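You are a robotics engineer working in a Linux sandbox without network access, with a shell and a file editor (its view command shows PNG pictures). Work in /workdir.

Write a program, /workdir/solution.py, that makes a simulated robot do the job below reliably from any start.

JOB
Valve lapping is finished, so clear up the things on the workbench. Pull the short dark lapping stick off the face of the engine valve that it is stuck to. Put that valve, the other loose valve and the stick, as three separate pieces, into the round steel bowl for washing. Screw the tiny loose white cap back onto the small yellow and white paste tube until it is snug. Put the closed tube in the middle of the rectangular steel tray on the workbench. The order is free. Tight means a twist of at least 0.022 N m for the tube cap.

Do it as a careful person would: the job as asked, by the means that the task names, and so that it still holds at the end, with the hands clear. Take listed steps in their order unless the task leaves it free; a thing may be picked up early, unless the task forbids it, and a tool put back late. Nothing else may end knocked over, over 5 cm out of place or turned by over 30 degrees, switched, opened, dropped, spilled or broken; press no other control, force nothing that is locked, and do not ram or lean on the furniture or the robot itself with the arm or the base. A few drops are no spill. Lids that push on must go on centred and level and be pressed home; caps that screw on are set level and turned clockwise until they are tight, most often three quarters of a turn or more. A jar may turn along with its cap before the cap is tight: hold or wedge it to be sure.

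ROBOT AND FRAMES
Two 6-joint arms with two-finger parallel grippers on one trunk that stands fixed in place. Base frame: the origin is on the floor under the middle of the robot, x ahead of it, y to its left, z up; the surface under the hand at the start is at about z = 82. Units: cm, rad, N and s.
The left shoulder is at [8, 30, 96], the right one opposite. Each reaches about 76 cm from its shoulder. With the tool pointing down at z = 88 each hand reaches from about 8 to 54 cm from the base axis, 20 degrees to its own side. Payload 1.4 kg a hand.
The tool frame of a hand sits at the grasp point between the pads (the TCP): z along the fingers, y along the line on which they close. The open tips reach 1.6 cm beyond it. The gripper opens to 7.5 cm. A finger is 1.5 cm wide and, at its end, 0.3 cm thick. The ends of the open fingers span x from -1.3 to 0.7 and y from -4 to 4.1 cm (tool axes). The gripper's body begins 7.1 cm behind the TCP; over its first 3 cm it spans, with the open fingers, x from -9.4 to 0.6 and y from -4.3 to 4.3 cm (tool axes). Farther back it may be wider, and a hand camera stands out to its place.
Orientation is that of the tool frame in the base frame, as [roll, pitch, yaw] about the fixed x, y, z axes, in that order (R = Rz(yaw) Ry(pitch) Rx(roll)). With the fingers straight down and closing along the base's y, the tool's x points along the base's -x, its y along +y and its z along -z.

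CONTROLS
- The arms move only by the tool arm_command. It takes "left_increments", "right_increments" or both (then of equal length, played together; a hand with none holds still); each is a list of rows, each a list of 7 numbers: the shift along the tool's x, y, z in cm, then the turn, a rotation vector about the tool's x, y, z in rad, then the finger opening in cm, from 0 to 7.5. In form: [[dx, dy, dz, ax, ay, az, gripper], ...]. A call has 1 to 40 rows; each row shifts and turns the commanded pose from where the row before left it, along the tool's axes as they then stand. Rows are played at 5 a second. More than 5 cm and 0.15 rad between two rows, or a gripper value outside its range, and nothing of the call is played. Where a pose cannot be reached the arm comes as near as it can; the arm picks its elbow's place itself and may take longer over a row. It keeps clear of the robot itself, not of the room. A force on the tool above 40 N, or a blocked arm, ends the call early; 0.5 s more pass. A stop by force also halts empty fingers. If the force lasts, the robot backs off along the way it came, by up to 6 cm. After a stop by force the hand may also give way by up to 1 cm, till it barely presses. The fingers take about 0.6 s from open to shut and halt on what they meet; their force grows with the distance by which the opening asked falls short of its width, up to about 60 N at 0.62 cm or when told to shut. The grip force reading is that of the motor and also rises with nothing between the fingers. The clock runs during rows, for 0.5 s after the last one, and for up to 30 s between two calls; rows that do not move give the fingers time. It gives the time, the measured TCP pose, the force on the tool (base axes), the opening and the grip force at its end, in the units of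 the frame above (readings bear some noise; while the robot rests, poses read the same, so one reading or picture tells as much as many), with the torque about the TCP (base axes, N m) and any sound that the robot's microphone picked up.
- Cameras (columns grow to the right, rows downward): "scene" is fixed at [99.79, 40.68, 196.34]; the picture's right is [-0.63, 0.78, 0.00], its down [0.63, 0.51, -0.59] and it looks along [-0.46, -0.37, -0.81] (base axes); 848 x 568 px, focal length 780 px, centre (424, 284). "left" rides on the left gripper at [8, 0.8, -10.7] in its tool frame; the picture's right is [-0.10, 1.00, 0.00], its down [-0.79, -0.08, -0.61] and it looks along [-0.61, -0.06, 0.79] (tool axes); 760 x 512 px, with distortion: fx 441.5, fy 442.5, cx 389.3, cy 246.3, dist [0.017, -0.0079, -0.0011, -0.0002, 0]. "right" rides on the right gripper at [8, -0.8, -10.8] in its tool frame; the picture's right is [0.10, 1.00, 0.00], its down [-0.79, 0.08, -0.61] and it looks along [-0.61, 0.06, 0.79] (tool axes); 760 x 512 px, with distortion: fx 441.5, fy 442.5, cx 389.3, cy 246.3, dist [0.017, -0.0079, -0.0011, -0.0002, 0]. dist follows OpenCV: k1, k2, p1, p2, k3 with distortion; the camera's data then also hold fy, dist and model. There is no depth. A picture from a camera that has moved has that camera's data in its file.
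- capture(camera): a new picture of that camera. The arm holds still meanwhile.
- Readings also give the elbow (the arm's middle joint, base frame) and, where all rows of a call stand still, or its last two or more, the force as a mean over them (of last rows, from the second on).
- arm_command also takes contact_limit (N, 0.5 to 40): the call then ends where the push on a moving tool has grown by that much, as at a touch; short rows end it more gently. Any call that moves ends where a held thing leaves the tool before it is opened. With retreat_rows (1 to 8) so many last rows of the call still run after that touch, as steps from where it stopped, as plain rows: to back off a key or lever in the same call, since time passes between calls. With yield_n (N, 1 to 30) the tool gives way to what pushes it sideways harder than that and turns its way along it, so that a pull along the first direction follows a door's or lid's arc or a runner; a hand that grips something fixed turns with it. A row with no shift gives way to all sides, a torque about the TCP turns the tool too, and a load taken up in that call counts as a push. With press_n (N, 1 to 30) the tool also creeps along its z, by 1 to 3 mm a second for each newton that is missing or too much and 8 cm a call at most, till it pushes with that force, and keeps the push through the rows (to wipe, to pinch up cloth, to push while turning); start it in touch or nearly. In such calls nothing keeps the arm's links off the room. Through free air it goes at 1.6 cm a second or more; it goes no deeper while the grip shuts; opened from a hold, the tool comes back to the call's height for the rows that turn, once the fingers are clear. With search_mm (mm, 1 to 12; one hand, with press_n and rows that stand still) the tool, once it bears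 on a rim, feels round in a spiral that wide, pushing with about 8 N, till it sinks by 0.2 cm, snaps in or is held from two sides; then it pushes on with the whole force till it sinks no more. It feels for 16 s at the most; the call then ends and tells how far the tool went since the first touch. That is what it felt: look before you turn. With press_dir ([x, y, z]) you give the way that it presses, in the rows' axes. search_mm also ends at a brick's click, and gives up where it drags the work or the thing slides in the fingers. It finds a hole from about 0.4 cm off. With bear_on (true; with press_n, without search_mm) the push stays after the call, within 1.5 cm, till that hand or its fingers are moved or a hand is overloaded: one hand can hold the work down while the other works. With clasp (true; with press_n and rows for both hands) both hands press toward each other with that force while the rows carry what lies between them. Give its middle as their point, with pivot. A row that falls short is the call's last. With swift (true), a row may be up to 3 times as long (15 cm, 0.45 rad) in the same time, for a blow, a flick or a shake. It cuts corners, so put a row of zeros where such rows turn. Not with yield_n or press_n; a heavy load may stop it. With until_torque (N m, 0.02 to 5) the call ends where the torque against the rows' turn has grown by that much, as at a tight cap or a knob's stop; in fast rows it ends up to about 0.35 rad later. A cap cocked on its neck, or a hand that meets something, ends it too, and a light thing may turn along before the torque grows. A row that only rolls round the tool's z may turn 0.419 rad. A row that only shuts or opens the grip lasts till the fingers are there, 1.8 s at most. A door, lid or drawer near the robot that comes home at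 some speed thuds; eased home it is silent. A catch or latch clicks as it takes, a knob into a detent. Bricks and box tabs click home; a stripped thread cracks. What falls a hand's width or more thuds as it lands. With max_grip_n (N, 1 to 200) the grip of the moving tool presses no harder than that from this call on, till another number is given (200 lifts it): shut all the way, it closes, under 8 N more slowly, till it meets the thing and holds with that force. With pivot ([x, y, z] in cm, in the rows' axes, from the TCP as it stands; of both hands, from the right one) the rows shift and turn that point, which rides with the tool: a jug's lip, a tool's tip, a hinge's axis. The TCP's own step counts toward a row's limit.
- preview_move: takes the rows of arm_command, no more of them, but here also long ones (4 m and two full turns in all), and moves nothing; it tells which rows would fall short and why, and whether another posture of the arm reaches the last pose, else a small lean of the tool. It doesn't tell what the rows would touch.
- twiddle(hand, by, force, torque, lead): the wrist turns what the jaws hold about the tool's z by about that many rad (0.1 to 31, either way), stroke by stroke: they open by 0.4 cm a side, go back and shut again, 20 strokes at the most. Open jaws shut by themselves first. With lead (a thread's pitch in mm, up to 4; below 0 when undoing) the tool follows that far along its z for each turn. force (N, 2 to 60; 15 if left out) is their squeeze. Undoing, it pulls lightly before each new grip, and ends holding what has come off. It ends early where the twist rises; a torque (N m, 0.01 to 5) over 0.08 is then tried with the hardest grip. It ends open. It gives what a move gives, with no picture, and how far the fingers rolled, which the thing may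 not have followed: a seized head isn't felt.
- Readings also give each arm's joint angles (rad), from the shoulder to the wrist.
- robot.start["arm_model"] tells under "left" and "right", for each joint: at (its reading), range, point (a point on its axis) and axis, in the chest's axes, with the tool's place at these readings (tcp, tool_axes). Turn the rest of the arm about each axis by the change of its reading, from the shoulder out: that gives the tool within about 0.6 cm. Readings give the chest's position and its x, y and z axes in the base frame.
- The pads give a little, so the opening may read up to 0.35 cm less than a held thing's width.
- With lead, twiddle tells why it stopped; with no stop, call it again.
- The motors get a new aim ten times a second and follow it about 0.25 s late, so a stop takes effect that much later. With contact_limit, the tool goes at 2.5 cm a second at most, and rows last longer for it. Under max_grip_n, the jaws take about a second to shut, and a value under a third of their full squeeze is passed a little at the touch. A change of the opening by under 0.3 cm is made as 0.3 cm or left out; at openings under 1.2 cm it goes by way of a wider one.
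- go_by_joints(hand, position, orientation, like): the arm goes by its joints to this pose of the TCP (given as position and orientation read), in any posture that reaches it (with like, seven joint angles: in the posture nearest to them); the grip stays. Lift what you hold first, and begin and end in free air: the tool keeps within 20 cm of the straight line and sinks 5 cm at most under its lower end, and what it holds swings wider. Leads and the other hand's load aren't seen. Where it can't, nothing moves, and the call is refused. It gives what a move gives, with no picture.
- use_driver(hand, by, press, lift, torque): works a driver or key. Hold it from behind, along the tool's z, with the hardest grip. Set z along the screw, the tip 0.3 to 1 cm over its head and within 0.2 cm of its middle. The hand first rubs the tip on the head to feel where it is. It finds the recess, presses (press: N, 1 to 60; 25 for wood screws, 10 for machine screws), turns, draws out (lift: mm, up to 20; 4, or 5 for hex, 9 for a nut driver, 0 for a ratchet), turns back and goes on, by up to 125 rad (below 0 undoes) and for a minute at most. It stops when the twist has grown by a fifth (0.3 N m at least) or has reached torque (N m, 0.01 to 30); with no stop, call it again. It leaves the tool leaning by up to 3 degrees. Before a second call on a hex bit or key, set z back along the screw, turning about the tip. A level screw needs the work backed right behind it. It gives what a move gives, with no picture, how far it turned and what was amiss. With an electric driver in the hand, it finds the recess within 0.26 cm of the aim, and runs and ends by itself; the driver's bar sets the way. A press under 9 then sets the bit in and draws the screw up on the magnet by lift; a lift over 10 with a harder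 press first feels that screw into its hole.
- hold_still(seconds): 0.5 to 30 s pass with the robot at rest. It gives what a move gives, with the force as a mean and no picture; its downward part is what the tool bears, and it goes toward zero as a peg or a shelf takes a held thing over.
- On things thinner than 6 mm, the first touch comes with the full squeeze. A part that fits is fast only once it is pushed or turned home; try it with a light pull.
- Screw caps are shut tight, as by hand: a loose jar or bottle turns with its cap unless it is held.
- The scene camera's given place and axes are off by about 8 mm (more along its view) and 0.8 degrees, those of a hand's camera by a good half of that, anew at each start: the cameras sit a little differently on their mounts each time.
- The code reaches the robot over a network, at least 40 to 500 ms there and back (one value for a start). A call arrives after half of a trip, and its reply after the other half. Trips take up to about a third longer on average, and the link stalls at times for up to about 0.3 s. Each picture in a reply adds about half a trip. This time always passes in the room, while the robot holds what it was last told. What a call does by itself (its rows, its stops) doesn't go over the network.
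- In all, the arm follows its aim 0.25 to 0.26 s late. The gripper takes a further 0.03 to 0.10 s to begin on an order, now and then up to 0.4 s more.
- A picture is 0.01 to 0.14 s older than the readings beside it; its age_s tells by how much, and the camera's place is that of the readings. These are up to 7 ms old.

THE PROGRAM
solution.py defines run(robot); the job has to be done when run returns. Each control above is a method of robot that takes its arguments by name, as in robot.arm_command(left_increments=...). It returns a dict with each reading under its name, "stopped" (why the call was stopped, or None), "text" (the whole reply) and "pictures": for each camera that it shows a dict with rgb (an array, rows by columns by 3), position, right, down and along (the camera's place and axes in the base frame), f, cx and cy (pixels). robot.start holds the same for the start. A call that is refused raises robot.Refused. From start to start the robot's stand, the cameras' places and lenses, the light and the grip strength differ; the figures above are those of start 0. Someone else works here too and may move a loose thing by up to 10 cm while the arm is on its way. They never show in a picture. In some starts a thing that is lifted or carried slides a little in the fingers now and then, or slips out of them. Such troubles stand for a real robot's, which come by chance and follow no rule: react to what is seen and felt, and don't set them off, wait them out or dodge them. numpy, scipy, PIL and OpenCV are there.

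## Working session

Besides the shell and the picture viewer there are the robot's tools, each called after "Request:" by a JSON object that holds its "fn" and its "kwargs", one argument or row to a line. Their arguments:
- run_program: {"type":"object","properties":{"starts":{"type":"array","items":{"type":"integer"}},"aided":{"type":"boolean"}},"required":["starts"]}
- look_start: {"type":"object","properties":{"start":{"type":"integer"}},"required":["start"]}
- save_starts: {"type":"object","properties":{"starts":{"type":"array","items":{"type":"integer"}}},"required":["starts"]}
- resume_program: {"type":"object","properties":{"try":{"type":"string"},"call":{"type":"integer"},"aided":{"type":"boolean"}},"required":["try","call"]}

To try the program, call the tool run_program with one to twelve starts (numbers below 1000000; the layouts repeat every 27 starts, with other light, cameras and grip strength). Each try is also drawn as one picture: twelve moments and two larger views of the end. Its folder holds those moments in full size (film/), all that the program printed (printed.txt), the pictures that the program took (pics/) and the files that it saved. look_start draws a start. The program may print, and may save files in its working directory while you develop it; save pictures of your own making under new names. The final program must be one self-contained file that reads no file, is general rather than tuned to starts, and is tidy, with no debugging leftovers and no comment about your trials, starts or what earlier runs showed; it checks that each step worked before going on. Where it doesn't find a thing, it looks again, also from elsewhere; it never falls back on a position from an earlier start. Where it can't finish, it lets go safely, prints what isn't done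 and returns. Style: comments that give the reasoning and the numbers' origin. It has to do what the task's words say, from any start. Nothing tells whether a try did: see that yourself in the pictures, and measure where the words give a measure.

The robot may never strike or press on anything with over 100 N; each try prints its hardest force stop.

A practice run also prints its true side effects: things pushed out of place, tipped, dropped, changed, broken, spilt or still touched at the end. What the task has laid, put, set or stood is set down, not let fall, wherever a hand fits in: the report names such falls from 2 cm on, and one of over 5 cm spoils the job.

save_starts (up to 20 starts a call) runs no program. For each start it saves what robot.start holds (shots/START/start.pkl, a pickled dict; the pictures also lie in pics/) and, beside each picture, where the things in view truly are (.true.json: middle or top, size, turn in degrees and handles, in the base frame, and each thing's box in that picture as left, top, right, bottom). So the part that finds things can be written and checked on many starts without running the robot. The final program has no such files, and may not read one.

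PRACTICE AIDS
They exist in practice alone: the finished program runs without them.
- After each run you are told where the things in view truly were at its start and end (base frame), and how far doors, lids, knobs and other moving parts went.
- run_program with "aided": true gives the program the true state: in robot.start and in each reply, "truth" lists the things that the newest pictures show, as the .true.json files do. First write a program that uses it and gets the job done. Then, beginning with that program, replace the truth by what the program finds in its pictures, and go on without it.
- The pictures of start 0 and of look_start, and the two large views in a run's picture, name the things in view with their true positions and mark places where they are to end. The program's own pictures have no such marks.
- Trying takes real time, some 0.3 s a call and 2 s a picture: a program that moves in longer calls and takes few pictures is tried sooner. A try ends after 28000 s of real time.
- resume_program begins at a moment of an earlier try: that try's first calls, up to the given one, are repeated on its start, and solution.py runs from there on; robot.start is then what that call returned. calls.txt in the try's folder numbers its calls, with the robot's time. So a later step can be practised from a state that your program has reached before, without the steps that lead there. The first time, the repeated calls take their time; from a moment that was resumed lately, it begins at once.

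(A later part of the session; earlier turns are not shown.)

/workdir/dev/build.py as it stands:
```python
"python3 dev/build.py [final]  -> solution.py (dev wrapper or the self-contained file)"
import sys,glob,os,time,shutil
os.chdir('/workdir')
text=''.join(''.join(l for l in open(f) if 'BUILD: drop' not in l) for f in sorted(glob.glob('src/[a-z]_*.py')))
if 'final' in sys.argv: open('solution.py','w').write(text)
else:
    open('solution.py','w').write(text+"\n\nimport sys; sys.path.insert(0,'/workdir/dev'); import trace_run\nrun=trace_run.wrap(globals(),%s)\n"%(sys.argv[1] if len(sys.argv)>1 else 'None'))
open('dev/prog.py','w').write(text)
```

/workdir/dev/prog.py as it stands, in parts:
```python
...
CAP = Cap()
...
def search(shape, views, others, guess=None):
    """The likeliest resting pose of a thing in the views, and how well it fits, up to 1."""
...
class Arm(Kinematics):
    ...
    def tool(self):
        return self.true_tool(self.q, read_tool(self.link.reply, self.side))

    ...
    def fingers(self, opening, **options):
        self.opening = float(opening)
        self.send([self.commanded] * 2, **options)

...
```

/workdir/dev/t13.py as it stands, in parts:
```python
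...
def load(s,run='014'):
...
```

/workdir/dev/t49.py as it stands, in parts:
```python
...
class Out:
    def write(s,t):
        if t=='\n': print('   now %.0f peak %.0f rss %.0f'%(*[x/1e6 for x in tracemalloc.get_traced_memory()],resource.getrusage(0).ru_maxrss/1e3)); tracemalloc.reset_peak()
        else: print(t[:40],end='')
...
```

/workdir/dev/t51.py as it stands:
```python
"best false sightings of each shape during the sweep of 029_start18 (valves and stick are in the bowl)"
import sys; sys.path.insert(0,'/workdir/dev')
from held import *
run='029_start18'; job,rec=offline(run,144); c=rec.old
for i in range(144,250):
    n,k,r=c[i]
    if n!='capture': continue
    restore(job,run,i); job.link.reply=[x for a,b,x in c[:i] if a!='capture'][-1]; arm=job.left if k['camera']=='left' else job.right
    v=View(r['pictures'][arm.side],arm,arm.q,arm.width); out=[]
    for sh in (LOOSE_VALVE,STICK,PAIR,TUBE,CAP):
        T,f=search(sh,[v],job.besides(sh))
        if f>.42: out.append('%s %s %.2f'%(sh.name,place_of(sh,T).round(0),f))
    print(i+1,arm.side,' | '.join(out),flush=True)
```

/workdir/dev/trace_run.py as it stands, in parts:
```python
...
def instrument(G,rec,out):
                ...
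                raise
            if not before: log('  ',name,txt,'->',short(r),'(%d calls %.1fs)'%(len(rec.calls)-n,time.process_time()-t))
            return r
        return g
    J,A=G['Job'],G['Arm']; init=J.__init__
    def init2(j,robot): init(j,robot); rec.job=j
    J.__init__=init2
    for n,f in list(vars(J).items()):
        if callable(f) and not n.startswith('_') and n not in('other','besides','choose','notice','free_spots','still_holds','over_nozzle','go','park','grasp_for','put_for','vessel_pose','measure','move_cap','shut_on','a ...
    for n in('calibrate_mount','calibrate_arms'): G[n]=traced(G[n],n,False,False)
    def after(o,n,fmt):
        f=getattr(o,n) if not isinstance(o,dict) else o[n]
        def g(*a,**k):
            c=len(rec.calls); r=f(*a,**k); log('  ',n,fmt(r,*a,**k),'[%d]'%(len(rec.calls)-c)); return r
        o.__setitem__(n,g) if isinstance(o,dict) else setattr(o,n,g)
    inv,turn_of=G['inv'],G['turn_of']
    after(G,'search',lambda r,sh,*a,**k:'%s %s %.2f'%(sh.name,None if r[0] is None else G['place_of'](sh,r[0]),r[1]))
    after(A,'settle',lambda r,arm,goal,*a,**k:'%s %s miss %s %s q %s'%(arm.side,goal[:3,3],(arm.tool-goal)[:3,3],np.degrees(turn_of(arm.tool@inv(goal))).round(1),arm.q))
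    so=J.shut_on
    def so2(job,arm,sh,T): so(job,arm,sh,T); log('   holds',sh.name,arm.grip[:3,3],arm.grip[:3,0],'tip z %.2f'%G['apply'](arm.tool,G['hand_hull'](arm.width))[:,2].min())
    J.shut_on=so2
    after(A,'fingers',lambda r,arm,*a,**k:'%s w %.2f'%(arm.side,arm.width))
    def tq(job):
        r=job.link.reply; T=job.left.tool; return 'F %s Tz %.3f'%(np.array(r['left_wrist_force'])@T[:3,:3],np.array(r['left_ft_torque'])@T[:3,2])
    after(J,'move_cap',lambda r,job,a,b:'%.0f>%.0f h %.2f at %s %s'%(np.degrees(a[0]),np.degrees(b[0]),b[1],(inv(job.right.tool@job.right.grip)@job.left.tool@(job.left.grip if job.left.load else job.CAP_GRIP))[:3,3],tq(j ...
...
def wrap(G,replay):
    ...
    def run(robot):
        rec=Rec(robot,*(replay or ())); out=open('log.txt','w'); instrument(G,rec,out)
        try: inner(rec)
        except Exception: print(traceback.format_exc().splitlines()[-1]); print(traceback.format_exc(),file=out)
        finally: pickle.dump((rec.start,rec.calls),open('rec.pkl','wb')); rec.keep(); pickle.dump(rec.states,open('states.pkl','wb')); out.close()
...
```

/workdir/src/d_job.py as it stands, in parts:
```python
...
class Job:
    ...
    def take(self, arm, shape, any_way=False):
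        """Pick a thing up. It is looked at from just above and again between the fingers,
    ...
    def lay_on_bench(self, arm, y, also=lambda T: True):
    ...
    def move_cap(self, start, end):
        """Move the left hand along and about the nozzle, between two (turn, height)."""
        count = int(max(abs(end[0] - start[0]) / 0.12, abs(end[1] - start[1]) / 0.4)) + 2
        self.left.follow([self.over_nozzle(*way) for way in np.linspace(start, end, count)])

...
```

```bash
cd /workdir
cat > dev/faults.py <<'E'
"fault injection for aided practice runs: dev/faults.txt holds {start: [fault,...]}"
import os,re,collections,numpy as np
def install(G):
    start=int(re.search(r'start(\d+)',os.getcwd())[1]); faults=eval(open('/workdir/dev/faults.txt').read()).get(start,[])
    J,A,Setback=G['Job'],G['Arm'],G['Setback']; count=collections.Counter(); armed={}
    def due(*key):
        count[key]+=1
        return next((f for f in faults if f[:len(key)+1]==(*key,count[key])),None)
    def drop(arm):
        arm.fingers(arm.width+1.8); arm.fingers(0); G['LOG']('   INJECTED slip',arm.side,arm.load.name,arm.tool[:3,3]); raise Setback('injected slip')
    send,travel=A.send,A.travel
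    def send2(arm,aims,**k):
        share=armed.pop(arm.side,None)
        if share is None: return send(arm,aims,**k)
        send(arm,aims[:max(1,int(share*len(aims)))],**k); drop(arm)
    def travel2(arm,goal,things):
        f=arm.load is not None and due('slip',arm.load.name)
        if f: armed[arm.side]=f[3]
        return travel(arm,goal,things)
    A.send,A.travel=send2,travel2
    catch,turn,take_cap,close=J.catch_thread,J.turn_cap,J.take_cap,J.close_tube
    def catch2(job,height):
        if due('rest'):  # leave the cap resting on the nozzle
            job.capped=True; job.move_cap((job.FIRST,height),(job.FIRST,-.2)); G['LOG']('   INJECTED release'); raise Setback('injected slide-off')
        return catch(job,height)
    def turn2(job,depth):
        if due('tube in stroke'): drop(job.right)
        return turn(job,depth)
    def take_cap2(job):
        f=due('topple')
        for _ in range(f[2] if f else 0):  # tip the cap the wrong way
            L=job.left; CAP=G['CAP']; T=job.known[CAP]; flip=G['pose'](2*CAP.middle,G['rot']([0,0,np.pi])); gf=job.grasp_for
            job.grasp_for=lambda arm,sh,T,any_way=False:gf(arm,sh,T@flip,True)
            job.take(L,CAP); del job.grasp_for; L.grip=L.grip@flip; job.lay_on_bench(L,0); job.known[CAP]=G['at_rest'](CAP,job.known[CAP]@flip); G['LOG']('   INJECTED topple')
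        return take_cap(job)
    def close2(job):
        if due('believe capped'): job.capped=True
        return close(job)
    J.catch_thread,J.turn_cap,J.take_cap,J.close_tube=catch2,turn2,take_cap2,close2
E
cat > dev/faults.txt <<'E'
{100:[('slip','loose valve',1,1.0),('topple',1,1),('slip','tube',2,0.95)],
 101:[('slip','stick',2,1.0),('topple',1,2),('slip','tube',2,0.85)],
 102:[('slip','stick',1,0.5),('slip','freed valve',2,0.9),('rest',1),('slip','tube',2,1.0)],
 103:[('slip','freed valve',1,0.3),('believe capped',1),('slip','cap',2,0.9)],
 104:[('slip','loose valve',1,0.7),('tube in stroke',2)],
 105:[('slip','stick with its valve',1,0.6),('slip','stick',2,0.75),('slip','cap',2,0.7),('slip','cap',4,1.0)]}
E
python3 - <<'E'
s=open('/workdir/dev/trace_run.py').read()
s=s.replace("out=open('log.txt','w'); instrument(G,rec,out)\n        try: inner","out=open('log.txt','w'); instrument(G,rec,out); import faults; faults.install(G)\n        try: inner")
s=s.replace("'%s %s %.2f'%(sh.name,None if r[0] is None else G['place_of'](sh,r[0]),r[1]))","'%s %s %.2f'%(sh.name,None if r[0] is None else np.r_[G['place_of'](sh,r[0])[:2],r[0][2,0],G['heading_of'](r[0])] if sh.name=='cap' else G['place_of'](sh,r[0]),r[1]))")
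s=s.replace("'free_hand','measure_loads'","'free_hand','stem_grip','leave_cap','measure_loads'")
open('/workdir/dev/trace_run.py','w').write(s)
E
python3 dev/build.py; timeout 100 python3 dev/trace_run.py runs/029_start27 2>&1 | cut -c1-150 | head -30; python3 dev/t51.py | grep -o "cap [^|]*" | sort -k5 | awk '{print $NF, $0}' | sort -n | tail -14
```

```text
  0     0s survey 
 13    29s    calibrate_mount  -> 0.96 (0 calls 0.2s)
 26    58s    calibrate_mount  -> 1.00 (0 calls 0.2s)
 26    58s    calibrate_arms  -> 2332 (0 calls 4.6s)
 26    58s    search bowl [57.75 19.73  0.  ] 0.96 [0]
 26    58s    search tray [ 57.1  -20.42   1.61] 0.90 [0]
 26    58s    search tube [ 40.8  -14.04  -1.71] 0.88 [0]
 26    58s    search stick with its valve [47.86  6.25 -0.4 ] 0.77 [0]
 26    58s    search loose valve [42.62 17.3   1.58] 0.85 [0]
 26    58s    search cap [40.28  1.06  1.    0.  ] 0.91 [0]
 26    58s stow left loose valve bowl 2.20
 26    58s take left loose valve
 28    93s    search loose valve [42.51 17.19  1.58] 0.92 [0]
replay differs at call 31: arm_command ['left_increments'] vs capture ['camera']
0.50 cap [ 38. -40.   0.] 0.50
0.51 cap [ 35. -10.  -0.] 0.51
0.52 cap [ 34. -10.   0.] 0.52
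0.52 cap [ 35. -10.   0.] 0.52
0.52 cap [ 35. -10.   0.] 0.52
0.53 cap [ 35. -10.   0.] 0.53
0.54 cap [ 38. -35.   0.] 0.54
0.55 cap [ 36. -35.   0.] 0.55
0.58 cap [40. -9. -0.] 0.58
0.60 cap [ 41. -37.   0.] 0.60
0.65 cap [ 35. -11.  -0.] 0.65
0.70 cap [ 35. -10.  -0.] 0.70
0.77 cap [ 35. -10.  -0.] 0.77
0.77 cap [ 35. -11.   0.] 0.77
```

Request:
{"fn": "run_program", "kwargs": {
  "starts": [100,101,102,103,104,105],
  "aided": true
}}

```text
start 100: the program ran to its end; ended at 708 s after 244 calls; force stops 0; side effects: crate exhaust valve was dropped, not set down; exhaust valve was let fall 6 cm into its place; picture: runs/030_start100/film.png
truly, at the start (base frame, cm): intake valve middle [51.9, 10.4, 83.5], turned -90.0 degrees; steel wash bowl middle [63.0, 23.0, 85.0], turned -90.0 degrees; exhaust valve middle [47.9, 20.2, 82.6], turned 148.0 degrees; lapping stick middle [45.9, 13.2, 82.9], turned -90.0 degrees; valve paste tube middle [45.0, -11.1, 82.9], turned 90.0 degrees; small steel tray middle [61.0, -17.0, 84.0], turned -90.0 degrees; wire brush middle [42.4, -43.6, 82.8], turned -90.0 degrees; tube cap middle [45.0, 5.0, 82.4], turned -90.0 degrees; paint brush middle [65.0, -43.0, 82.7], turned -70.0 degrees; cotton rag middle [67.8, 62.6, 82.1], its own corners [[57.0, 73.3, 82.2], [57.1, 51.7, 82.2], [78.9, 51.8, 82.1], [78.5, 73.8, 82.2]], 98% lying open
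truly, at the end (base frame, cm): intake valve middle [63.1, 20.8, 83.1], turned -90.0 degrees; steel wash bowl middle [63.0, 22.9, 85.0], turned -90.0 degrees; exhaust valve middle [60.7, 21.6, 83.0], turned 24.0 degrees; lapping stick middle [63.5, 24.2, 83.2], turned -79.0 degrees; valve paste tube middle [62.1, -18.4, 83.1], turned -72.0 degrees; small steel tray middle [61.0, -17.0, 84.0], turned -90.0 degrees; wire brush middle [42.4, -43.6, 82.8], turned -90.0 degrees; right workbench drawer middle [49.7, -26.8, 67.0], slid to 0.0 (shut 0.0, open 32.0); left workbench drawer middle [49.7, 31.7, 67.0], slid to 0.0 (shut 0.0, open 32.0); tube cap middle [61.7, -15.4, 83.2], turned 12.0 degrees; paint brush middle [65.0, -43.0, 82.7], turned -70.0 degrees
truly, parts that move: left workbench drawer slides from 0 (shut) to 320 (open) mm: 0 at the start, 0 to 0 on the way, 0 at the end; right workbench drawer slides from 0 (shut) to 320 (open) mm: 0 at the start, 0 to 0 on the way, 0 at the end
Setback: injected slip.
Setback: injected slip.
Setback: the tube lies 1.7 cm from the middle of the tray.
Setback: the tube lies 1.7 cm from the middle of the tray.
Setback: the tube lies 1.7 cm from the middle of the tray.
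Setback: the tube lies 1.7 cm from the middle of the tray.
Not done: the closed tube into the tray.

start 101: the program ran to its end; ended at 730 s after 307 calls; force stops 0; side effects: crate lapping stick was dropped, not set down; lapping stick was let fall 8 cm into its place; picture: runs/030_start101/film.png
truly, at the start (base frame, cm): intake valve middle [46.9, 5.4, 83.5], turned -90.0 degrees; steel wash bowl middle [58.0, 18.0, 85.0], turned -90.0 degrees; exhaust valve middle [42.9, 15.2, 82.6], turned 148.0 degrees; lapping stick middle [40.9, 8.2, 82.9], turned -90.0 degrees; valve paste tube middle [40.0, -16.1, 82.9], turned 90.0 degrees; small steel tray middle [56.0, -22.0, 84.0], turned -90.0 degrees; wire brush middle [37.4, -48.6, 82.8], turned -90.0 degrees; paint brush middle [60.0, -48.0, 82.7], turned -70.0 degrees; tube cap middle [40.0, 0.0, 82.4], turned -90.0 degrees; cotton rag middle [62.8, 57.6, 82.1], its own corners [[52.0, 68.3, 82.2], [52.1, 46.7, 82.2], [73.9, 46.8, 82.1], [73.5, 68.8, 82.2]], 98% lying open
truly, at the end (base frame, cm): intake valve middle [58.2, 15.9, 83.2], turned -103.0 degrees; steel wash bowl middle [58.1, 18.1, 85.0], turned -89.0 degrees; exhaust valve middle [57.6, 20.3, 83.0], turned 108.0 degrees; lapping stick middle [57.9, 18.1, 83.2], turned -94.0 degrees; valve paste tube middle [55.7, -21.5, 83.1], turned 133.0 degrees; small steel tray middle [56.0, -22.0, 84.0], turned -90.0 degrees; wire brush middle [37.4, -48.6, 82.8], turned -90.0 degrees; tube cap middle [57.3, -24.0, 83.2], turned 13.0 degrees; right workbench drawer middle [44.7, -31.8, 67.0], slid to 0.0 (shut 0.0, open 32.0); paint brush middle [60.0, -48.0, 82.7], turned -70.0 degrees; cotton rag middle [62.8,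 57.6, 82.1], its own corners [[52.0, 68.3, 82.2], [52.1, 46.7, 82.2], [73.9, 46.8, 82.1], [73.5, 68.8, 82.2]], 98% lying open
truly, parts that move: left workbench drawer slides from 0 (shut) to 320 (open) mm: 0 at the start, 0 to 0 on the way, 0 at the end; right workbench drawer slides from 0 (shut) to 320 (open) mm: 0 at the start, 0 to 0 on the way, 0 at the end
Setback: injected slip.
Setback: injected slip.
The job is done.

start 102: the program ran to its end; ended at 730 s after 261 calls; force stops 0; side effects: crate intake valve was dropped, not set down; intake valve was let fall 10 cm into its place; picture: runs/030_start102/film.png
truly, at the start (base frame, cm): intake valve middle [51.9, 5.4, 83.5], turned -90.0 degrees; steel wash bowl middle [63.0, 18.0, 85.0], turned -90.0 degrees; exhaust valve middle [47.9, 15.2, 82.6], turned 148.0 degrees; lapping stick middle [45.9, 8.2, 82.9], turned -90.0 degrees; valve paste tube middle [45.0, -16.1, 82.9], turned 90.0 degrees; small steel tray middle [61.0, -22.0, 84.0], turned -90.0 degrees; wire brush middle [42.4, -48.6, 82.8], turned -90.0 degrees; tube cap middle [45.0, 0.0, 82.4], turned -90.0 degrees; paint brush middle [65.0, -48.0, 82.7], turned -70.0 degrees; cotton rag middle [67.8, 57.6, 82.1], its own corners [[57.0, 68.3, 82.2], [57.1, 46.7, 82.2], [78.9, 46.8, 82.1], [78.5, 68.8, 82.2]], 98% lying open
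truly, at the end (base frame, cm): intake valve middle [64.0, 17.6, 83.1], turned 63.0 degrees; steel wash bowl middle [63.1, 18.0, 85.0], turned -90.0 degrees; exhaust valve middle [64.2, 20.4, 83.1], turned 61.0 degrees; lapping stick middle [64.2, 19.4, 83.1], turned 74.0 degrees; valve paste tube middle [60.7, -22.1, 83.1], turned -86.0 degrees; small steel tray middle [61.0, -22.0, 84.0], turned -90.0 degrees; wire brush middle [42.4, -48.6, 82.8], turned -90.0 degrees; tube cap middle [61.1, -19.2, 83.2], turned 173.0 degrees; right workbench drawer middle [49.7, -31.8, 67.0], slid to 0.0 (shut 0.0, open 32.0); left workbench drawer middle [49.7, 26.7, 67.0], slid to 0.0 (shut 0.0, open 32.0); paint brush middle [65.0, -48.0, 82.7], turned -70.0 degrees
truly, parts that move: left workbench drawer slides from 0 (shut) to 320 (open) mm: 0 at the start, 0 to 0 on the way, 0 at the end; right workbench drawer slides from 0 (shut) to 320 (open) mm: 0 at the start, 0 to 0 on the way, 0 at the end
Setback: injected slip.
Setback: injected slip.
Setback: the left hand missed the freed valve.
Setback: injected slide-off.
Setback: injected slip.
The job is done.

start 103: the program ran to its end; ended at 738 s after 289 calls; force stops 0; side effects: none; picture: runs/030_start103/film.png
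truly, at the start (base frame, cm): intake valve middle [51.9, 15.4, 83.5], turned -90.0 degrees; steel wash bowl middle [63.0, 28.0, 85.0], turned -90.0 degrees; exhaust valve middle [47.9, 25.2, 82.6], turned 148.0 degrees; lapping stick middle [45.9, 18.2, 82.9], turned -90.0 degrees; valve paste tube middle [45.0, -6.1, 82.9], turned 90.0 degrees; small steel tray middle [61.0, -12.0, 84.0], turned -90.0 degrees; wire brush middle [42.4, -38.6, 82.8], turned -90.0 degrees; tube cap middle [45.0, 10.0, 82.4], turned -90.0 degrees; paint brush middle [65.0, -38.0, 82.7], turned -70.0 degrees
truly, at the end (base frame, cm): intake valve middle [63.5, 25.8, 83.2], turned -98.0 degrees; steel wash bowl middle [63.0, 28.0, 85.0], turned -90.0 degrees; exhaust valve middle [63.3, 30.5, 83.1], turned 76.0 degrees; lapping stick middle [63.4, 28.6, 83.2], turned -95.0 degrees; valve paste tube middle [62.0, -12.5, 83.1], turned -59.0 degrees; small steel tray middle [61.0, -12.0, 84.0], turned -90.0 degrees; wire brush middle [42.4, -38.6, 82.8], turned -90.0 degrees; left workbench drawer middle [49.7, 36.7, 67.0], slid to 0.0 (shut 0.0, open 32.0); right workbench drawer middle [49.7, -21.8, 67.0], slid to 0.0 (shut 0.0, open 32.0); paint brush middle [65.0, -38.0, 82.7], turned -70.0 degrees; tube cap middle [61.0, -9.7, 83.2], turned 15.0 degrees
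truly, parts that move: left workbench drawer slides from 0 (shut) to 320 (open) mm: 0 at the start, 0 to 0 on the way, 0 at the end; right workbench drawer slides from 0 (shut) to 320 (open) mm: 0 at the start, 0 to 0 on the way, 0 at the end
Setback: injected slip.
Setback: the cap is not seen clearly on the tube.
Setback: injected slip.
The job is done.

start 104: the program ran to its end; ended at 587 s after 261 calls; force stops 0; side effects: crate exhaust valve was dropped, not set down; exhaust valve was let fall 9 cm into its place; picture: runs/030_start104/film.png
truly, at the start (base frame, cm): intake valve middle [46.9, 10.4, 83.5], turned -90.0 degrees; steel wash bowl middle [58.0, 23.0, 85.0], turned -90.0 degrees; exhaust valve middle [42.9, 20.2, 82.6], turned 148.0 degrees; lapping stick middle [40.9, 13.2, 82.9], turned -90.0 degrees; valve paste tube middle [40.0, -11.1, 82.9], turned 90.0 degrees; small steel tray middle [56.0, -17.0, 84.0], turned -90.0 degrees; wire brush middle [37.4, -43.6, 82.8], turned -90.0 degrees; paint brush middle [60.0, -43.0, 82.7], turned -70.0 degrees; tube cap middle [40.0, 5.0, 82.4], turned -90.0 degrees; cotton rag middle [62.8, 62.6, 82.1], its own corners [[52.0, 73.3, 82.2], [52.1, 51.7, 82.2], [73.9, 51.8, 82.1], [73.5, 73.8, 82.2]], 98% lying open
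truly, at the end (base frame, cm): intake valve middle [58.4, 20.7, 83.2], turned -95.0 degrees; steel wash bowl middle [58.1, 23.0, 85.0], turned -91.0 degrees; exhaust valve middle [58.0, 25.1, 83.0], turned 45.0 degrees; lapping stick middle [59.0, 22.6, 83.2], turned -89.0 degrees; valve paste tube middle [55.5, -16.8, 83.1], turned 113.0 degrees; small steel tray middle [56.0, -17.0, 84.0], turned -90.0 degrees; wire brush middle [37.4, -43.6, 82.8], turned -90.0 degrees; tube cap middle [56.1, -19.7, 83.2], turned -24.0 degrees; paint brush middle [60.0, -43.0, 82.7], turned -70.0 degrees
truly, parts that move: left workbench drawer slides from 0 (shut) to 320 (open) mm: 0 at the start, 0 to 0 on the way, 0 at the end; right workbench drawer slides from 0 (shut) to 320 (open) mm: 0 at the start, 0 to 0 on the way, 0 at the end
Setback: injected slip.
Setback: the right arm stopped (stopped in row 22 (right hand): the held thing left the tool; the commanded pose is now the measured one).
Setback: injected slip.
The job is done.

start 105: the program ran to its end; ended at 713 s after 257 calls; force stops 0; side effects: crate lapping stick was dropped, not set down; lapping stick was let fall 9 cm into its place; picture: runs/030_start105/film.png
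truly, at the start (base frame, cm): intake valve middle [51.9, 10.4, 83.5], turned -90.0 degrees; steel wash bowl middle [63.0, 23.0, 85.0], turned -90.0 degrees; exhaust valve middle [47.9, 20.2, 82.6], turned 148.0 degrees; lapping stick middle [45.9, 13.2, 82.9], turned -90.0 degrees; valve paste tube middle [45.0, -11.1, 82.9], turned 90.0 degrees; small steel tray middle [61.0, -17.0, 84.0], turned -90.0 degrees; wire brush middle [42.4, -43.6, 82.8], turned -90.0 degrees; tube cap middle [45.0, 5.0, 82.4], turned -90.0 degrees; paint brush middle [65.0, -43.0, 82.7], turned -70.0 degrees; cotton rag middle [67.8, 62.6, 82.1], its own corners [[57.0, 73.3, 82.2], [57.1, 51.7, 82.2], [78.9, 51.8, 82.1], [78.5, 73.8, 82.2]], 98% lying open
truly, at the end (base frame, cm): intake valve middle [62.8, 20.6, 83.7], turned -99.0 degrees; steel wash bowl middle [63.0, 22.8, 85.0], turned -90.0 degrees; exhaust valve middle [64.5, 21.2, 83.0], turned 104.0 degrees; lapping stick middle [63.7, 24.0, 83.6], turned -174.0 degrees; valve paste tube middle [38.7, -10.2, 82.9], turned 10.0 degrees; small steel tray middle [61.0, -17.0, 84.0], turned -90.0 degrees; wire brush middle [42.4, -43.6, 82.8], turned -90.0 degrees; tube cap middle [40.1, -7.1, 82.4], turned 171.0 degrees; left workbench drawer middle [49.7, 31.7, 67.0], slid to 0.0 (shut 0.0, open 32.0); right workbench drawer middle [49.7, -26.8, 67.0], slid to 0.0 (shut 0.0, open 32.0); paint brush middle [65.0, -43.0, 82.7], turned -70.0 degrees
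truly, parts that move: left workbench drawer slides from 0 (shut) to 320 (open) mm: 0 at the start, 0 to 0 on the way, 0 at the end; right workbench drawer slides from 0 (shut) to 320 (open) mm: 0 at the start, 0 to 0 on the way, 0 at the end
Setback: injected slip.
Setback: injected slip.
Setback: injected slip.
Setback: injected slip.
Setback: the left hand gets no hold of the cap.
Setback: the left hand gets no hold of the cap.
Setback: the left hand gets no hold of the cap.
Not done: the cap tight on the tube; the closed tube into the tray.
```

```bash
cd /workdir; ls runs | tail -20; wc -l src/*.py; cat dev/faults.txt
```

```text
028_start23
028_start24
028_start25
028_start26
028_start27
028_start28
029_start18
029_start22
029_start23
029_start27
029_start29
029_start30
029_start31
029_start32
030_start100
030_start101
030_start102
030_start103
030_start104
030_start105
  383 src/a_core.py
  426 src/b_things.py
  219 src/c_motion.py
  667 src/d_job.py
 1695 total
{100:[('slip','loose valve',1,1.0),('topple',1,1),('slip','tube',2,0.95)],
 101:[('slip','stick',2,1.0),('topple',1,2),('slip','tube',2,0.85)],
 102:[('slip','stick',1,0.5),('slip','freed valve',2,0.9),('rest',1),('slip','tube',2,1.0)],
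 103:[('slip','freed valve',1,0.3),('believe capped',1),('slip','cap',2,0.9)],
 104:[('slip','loose valve',1,0.7),('tube in stroke',2)],
 105:[('slip','stick with its valve',1,0.6),('slip','stick',2,0.75),('slip','cap',2,0.7),('slip','cap',4,1.0)]}
```

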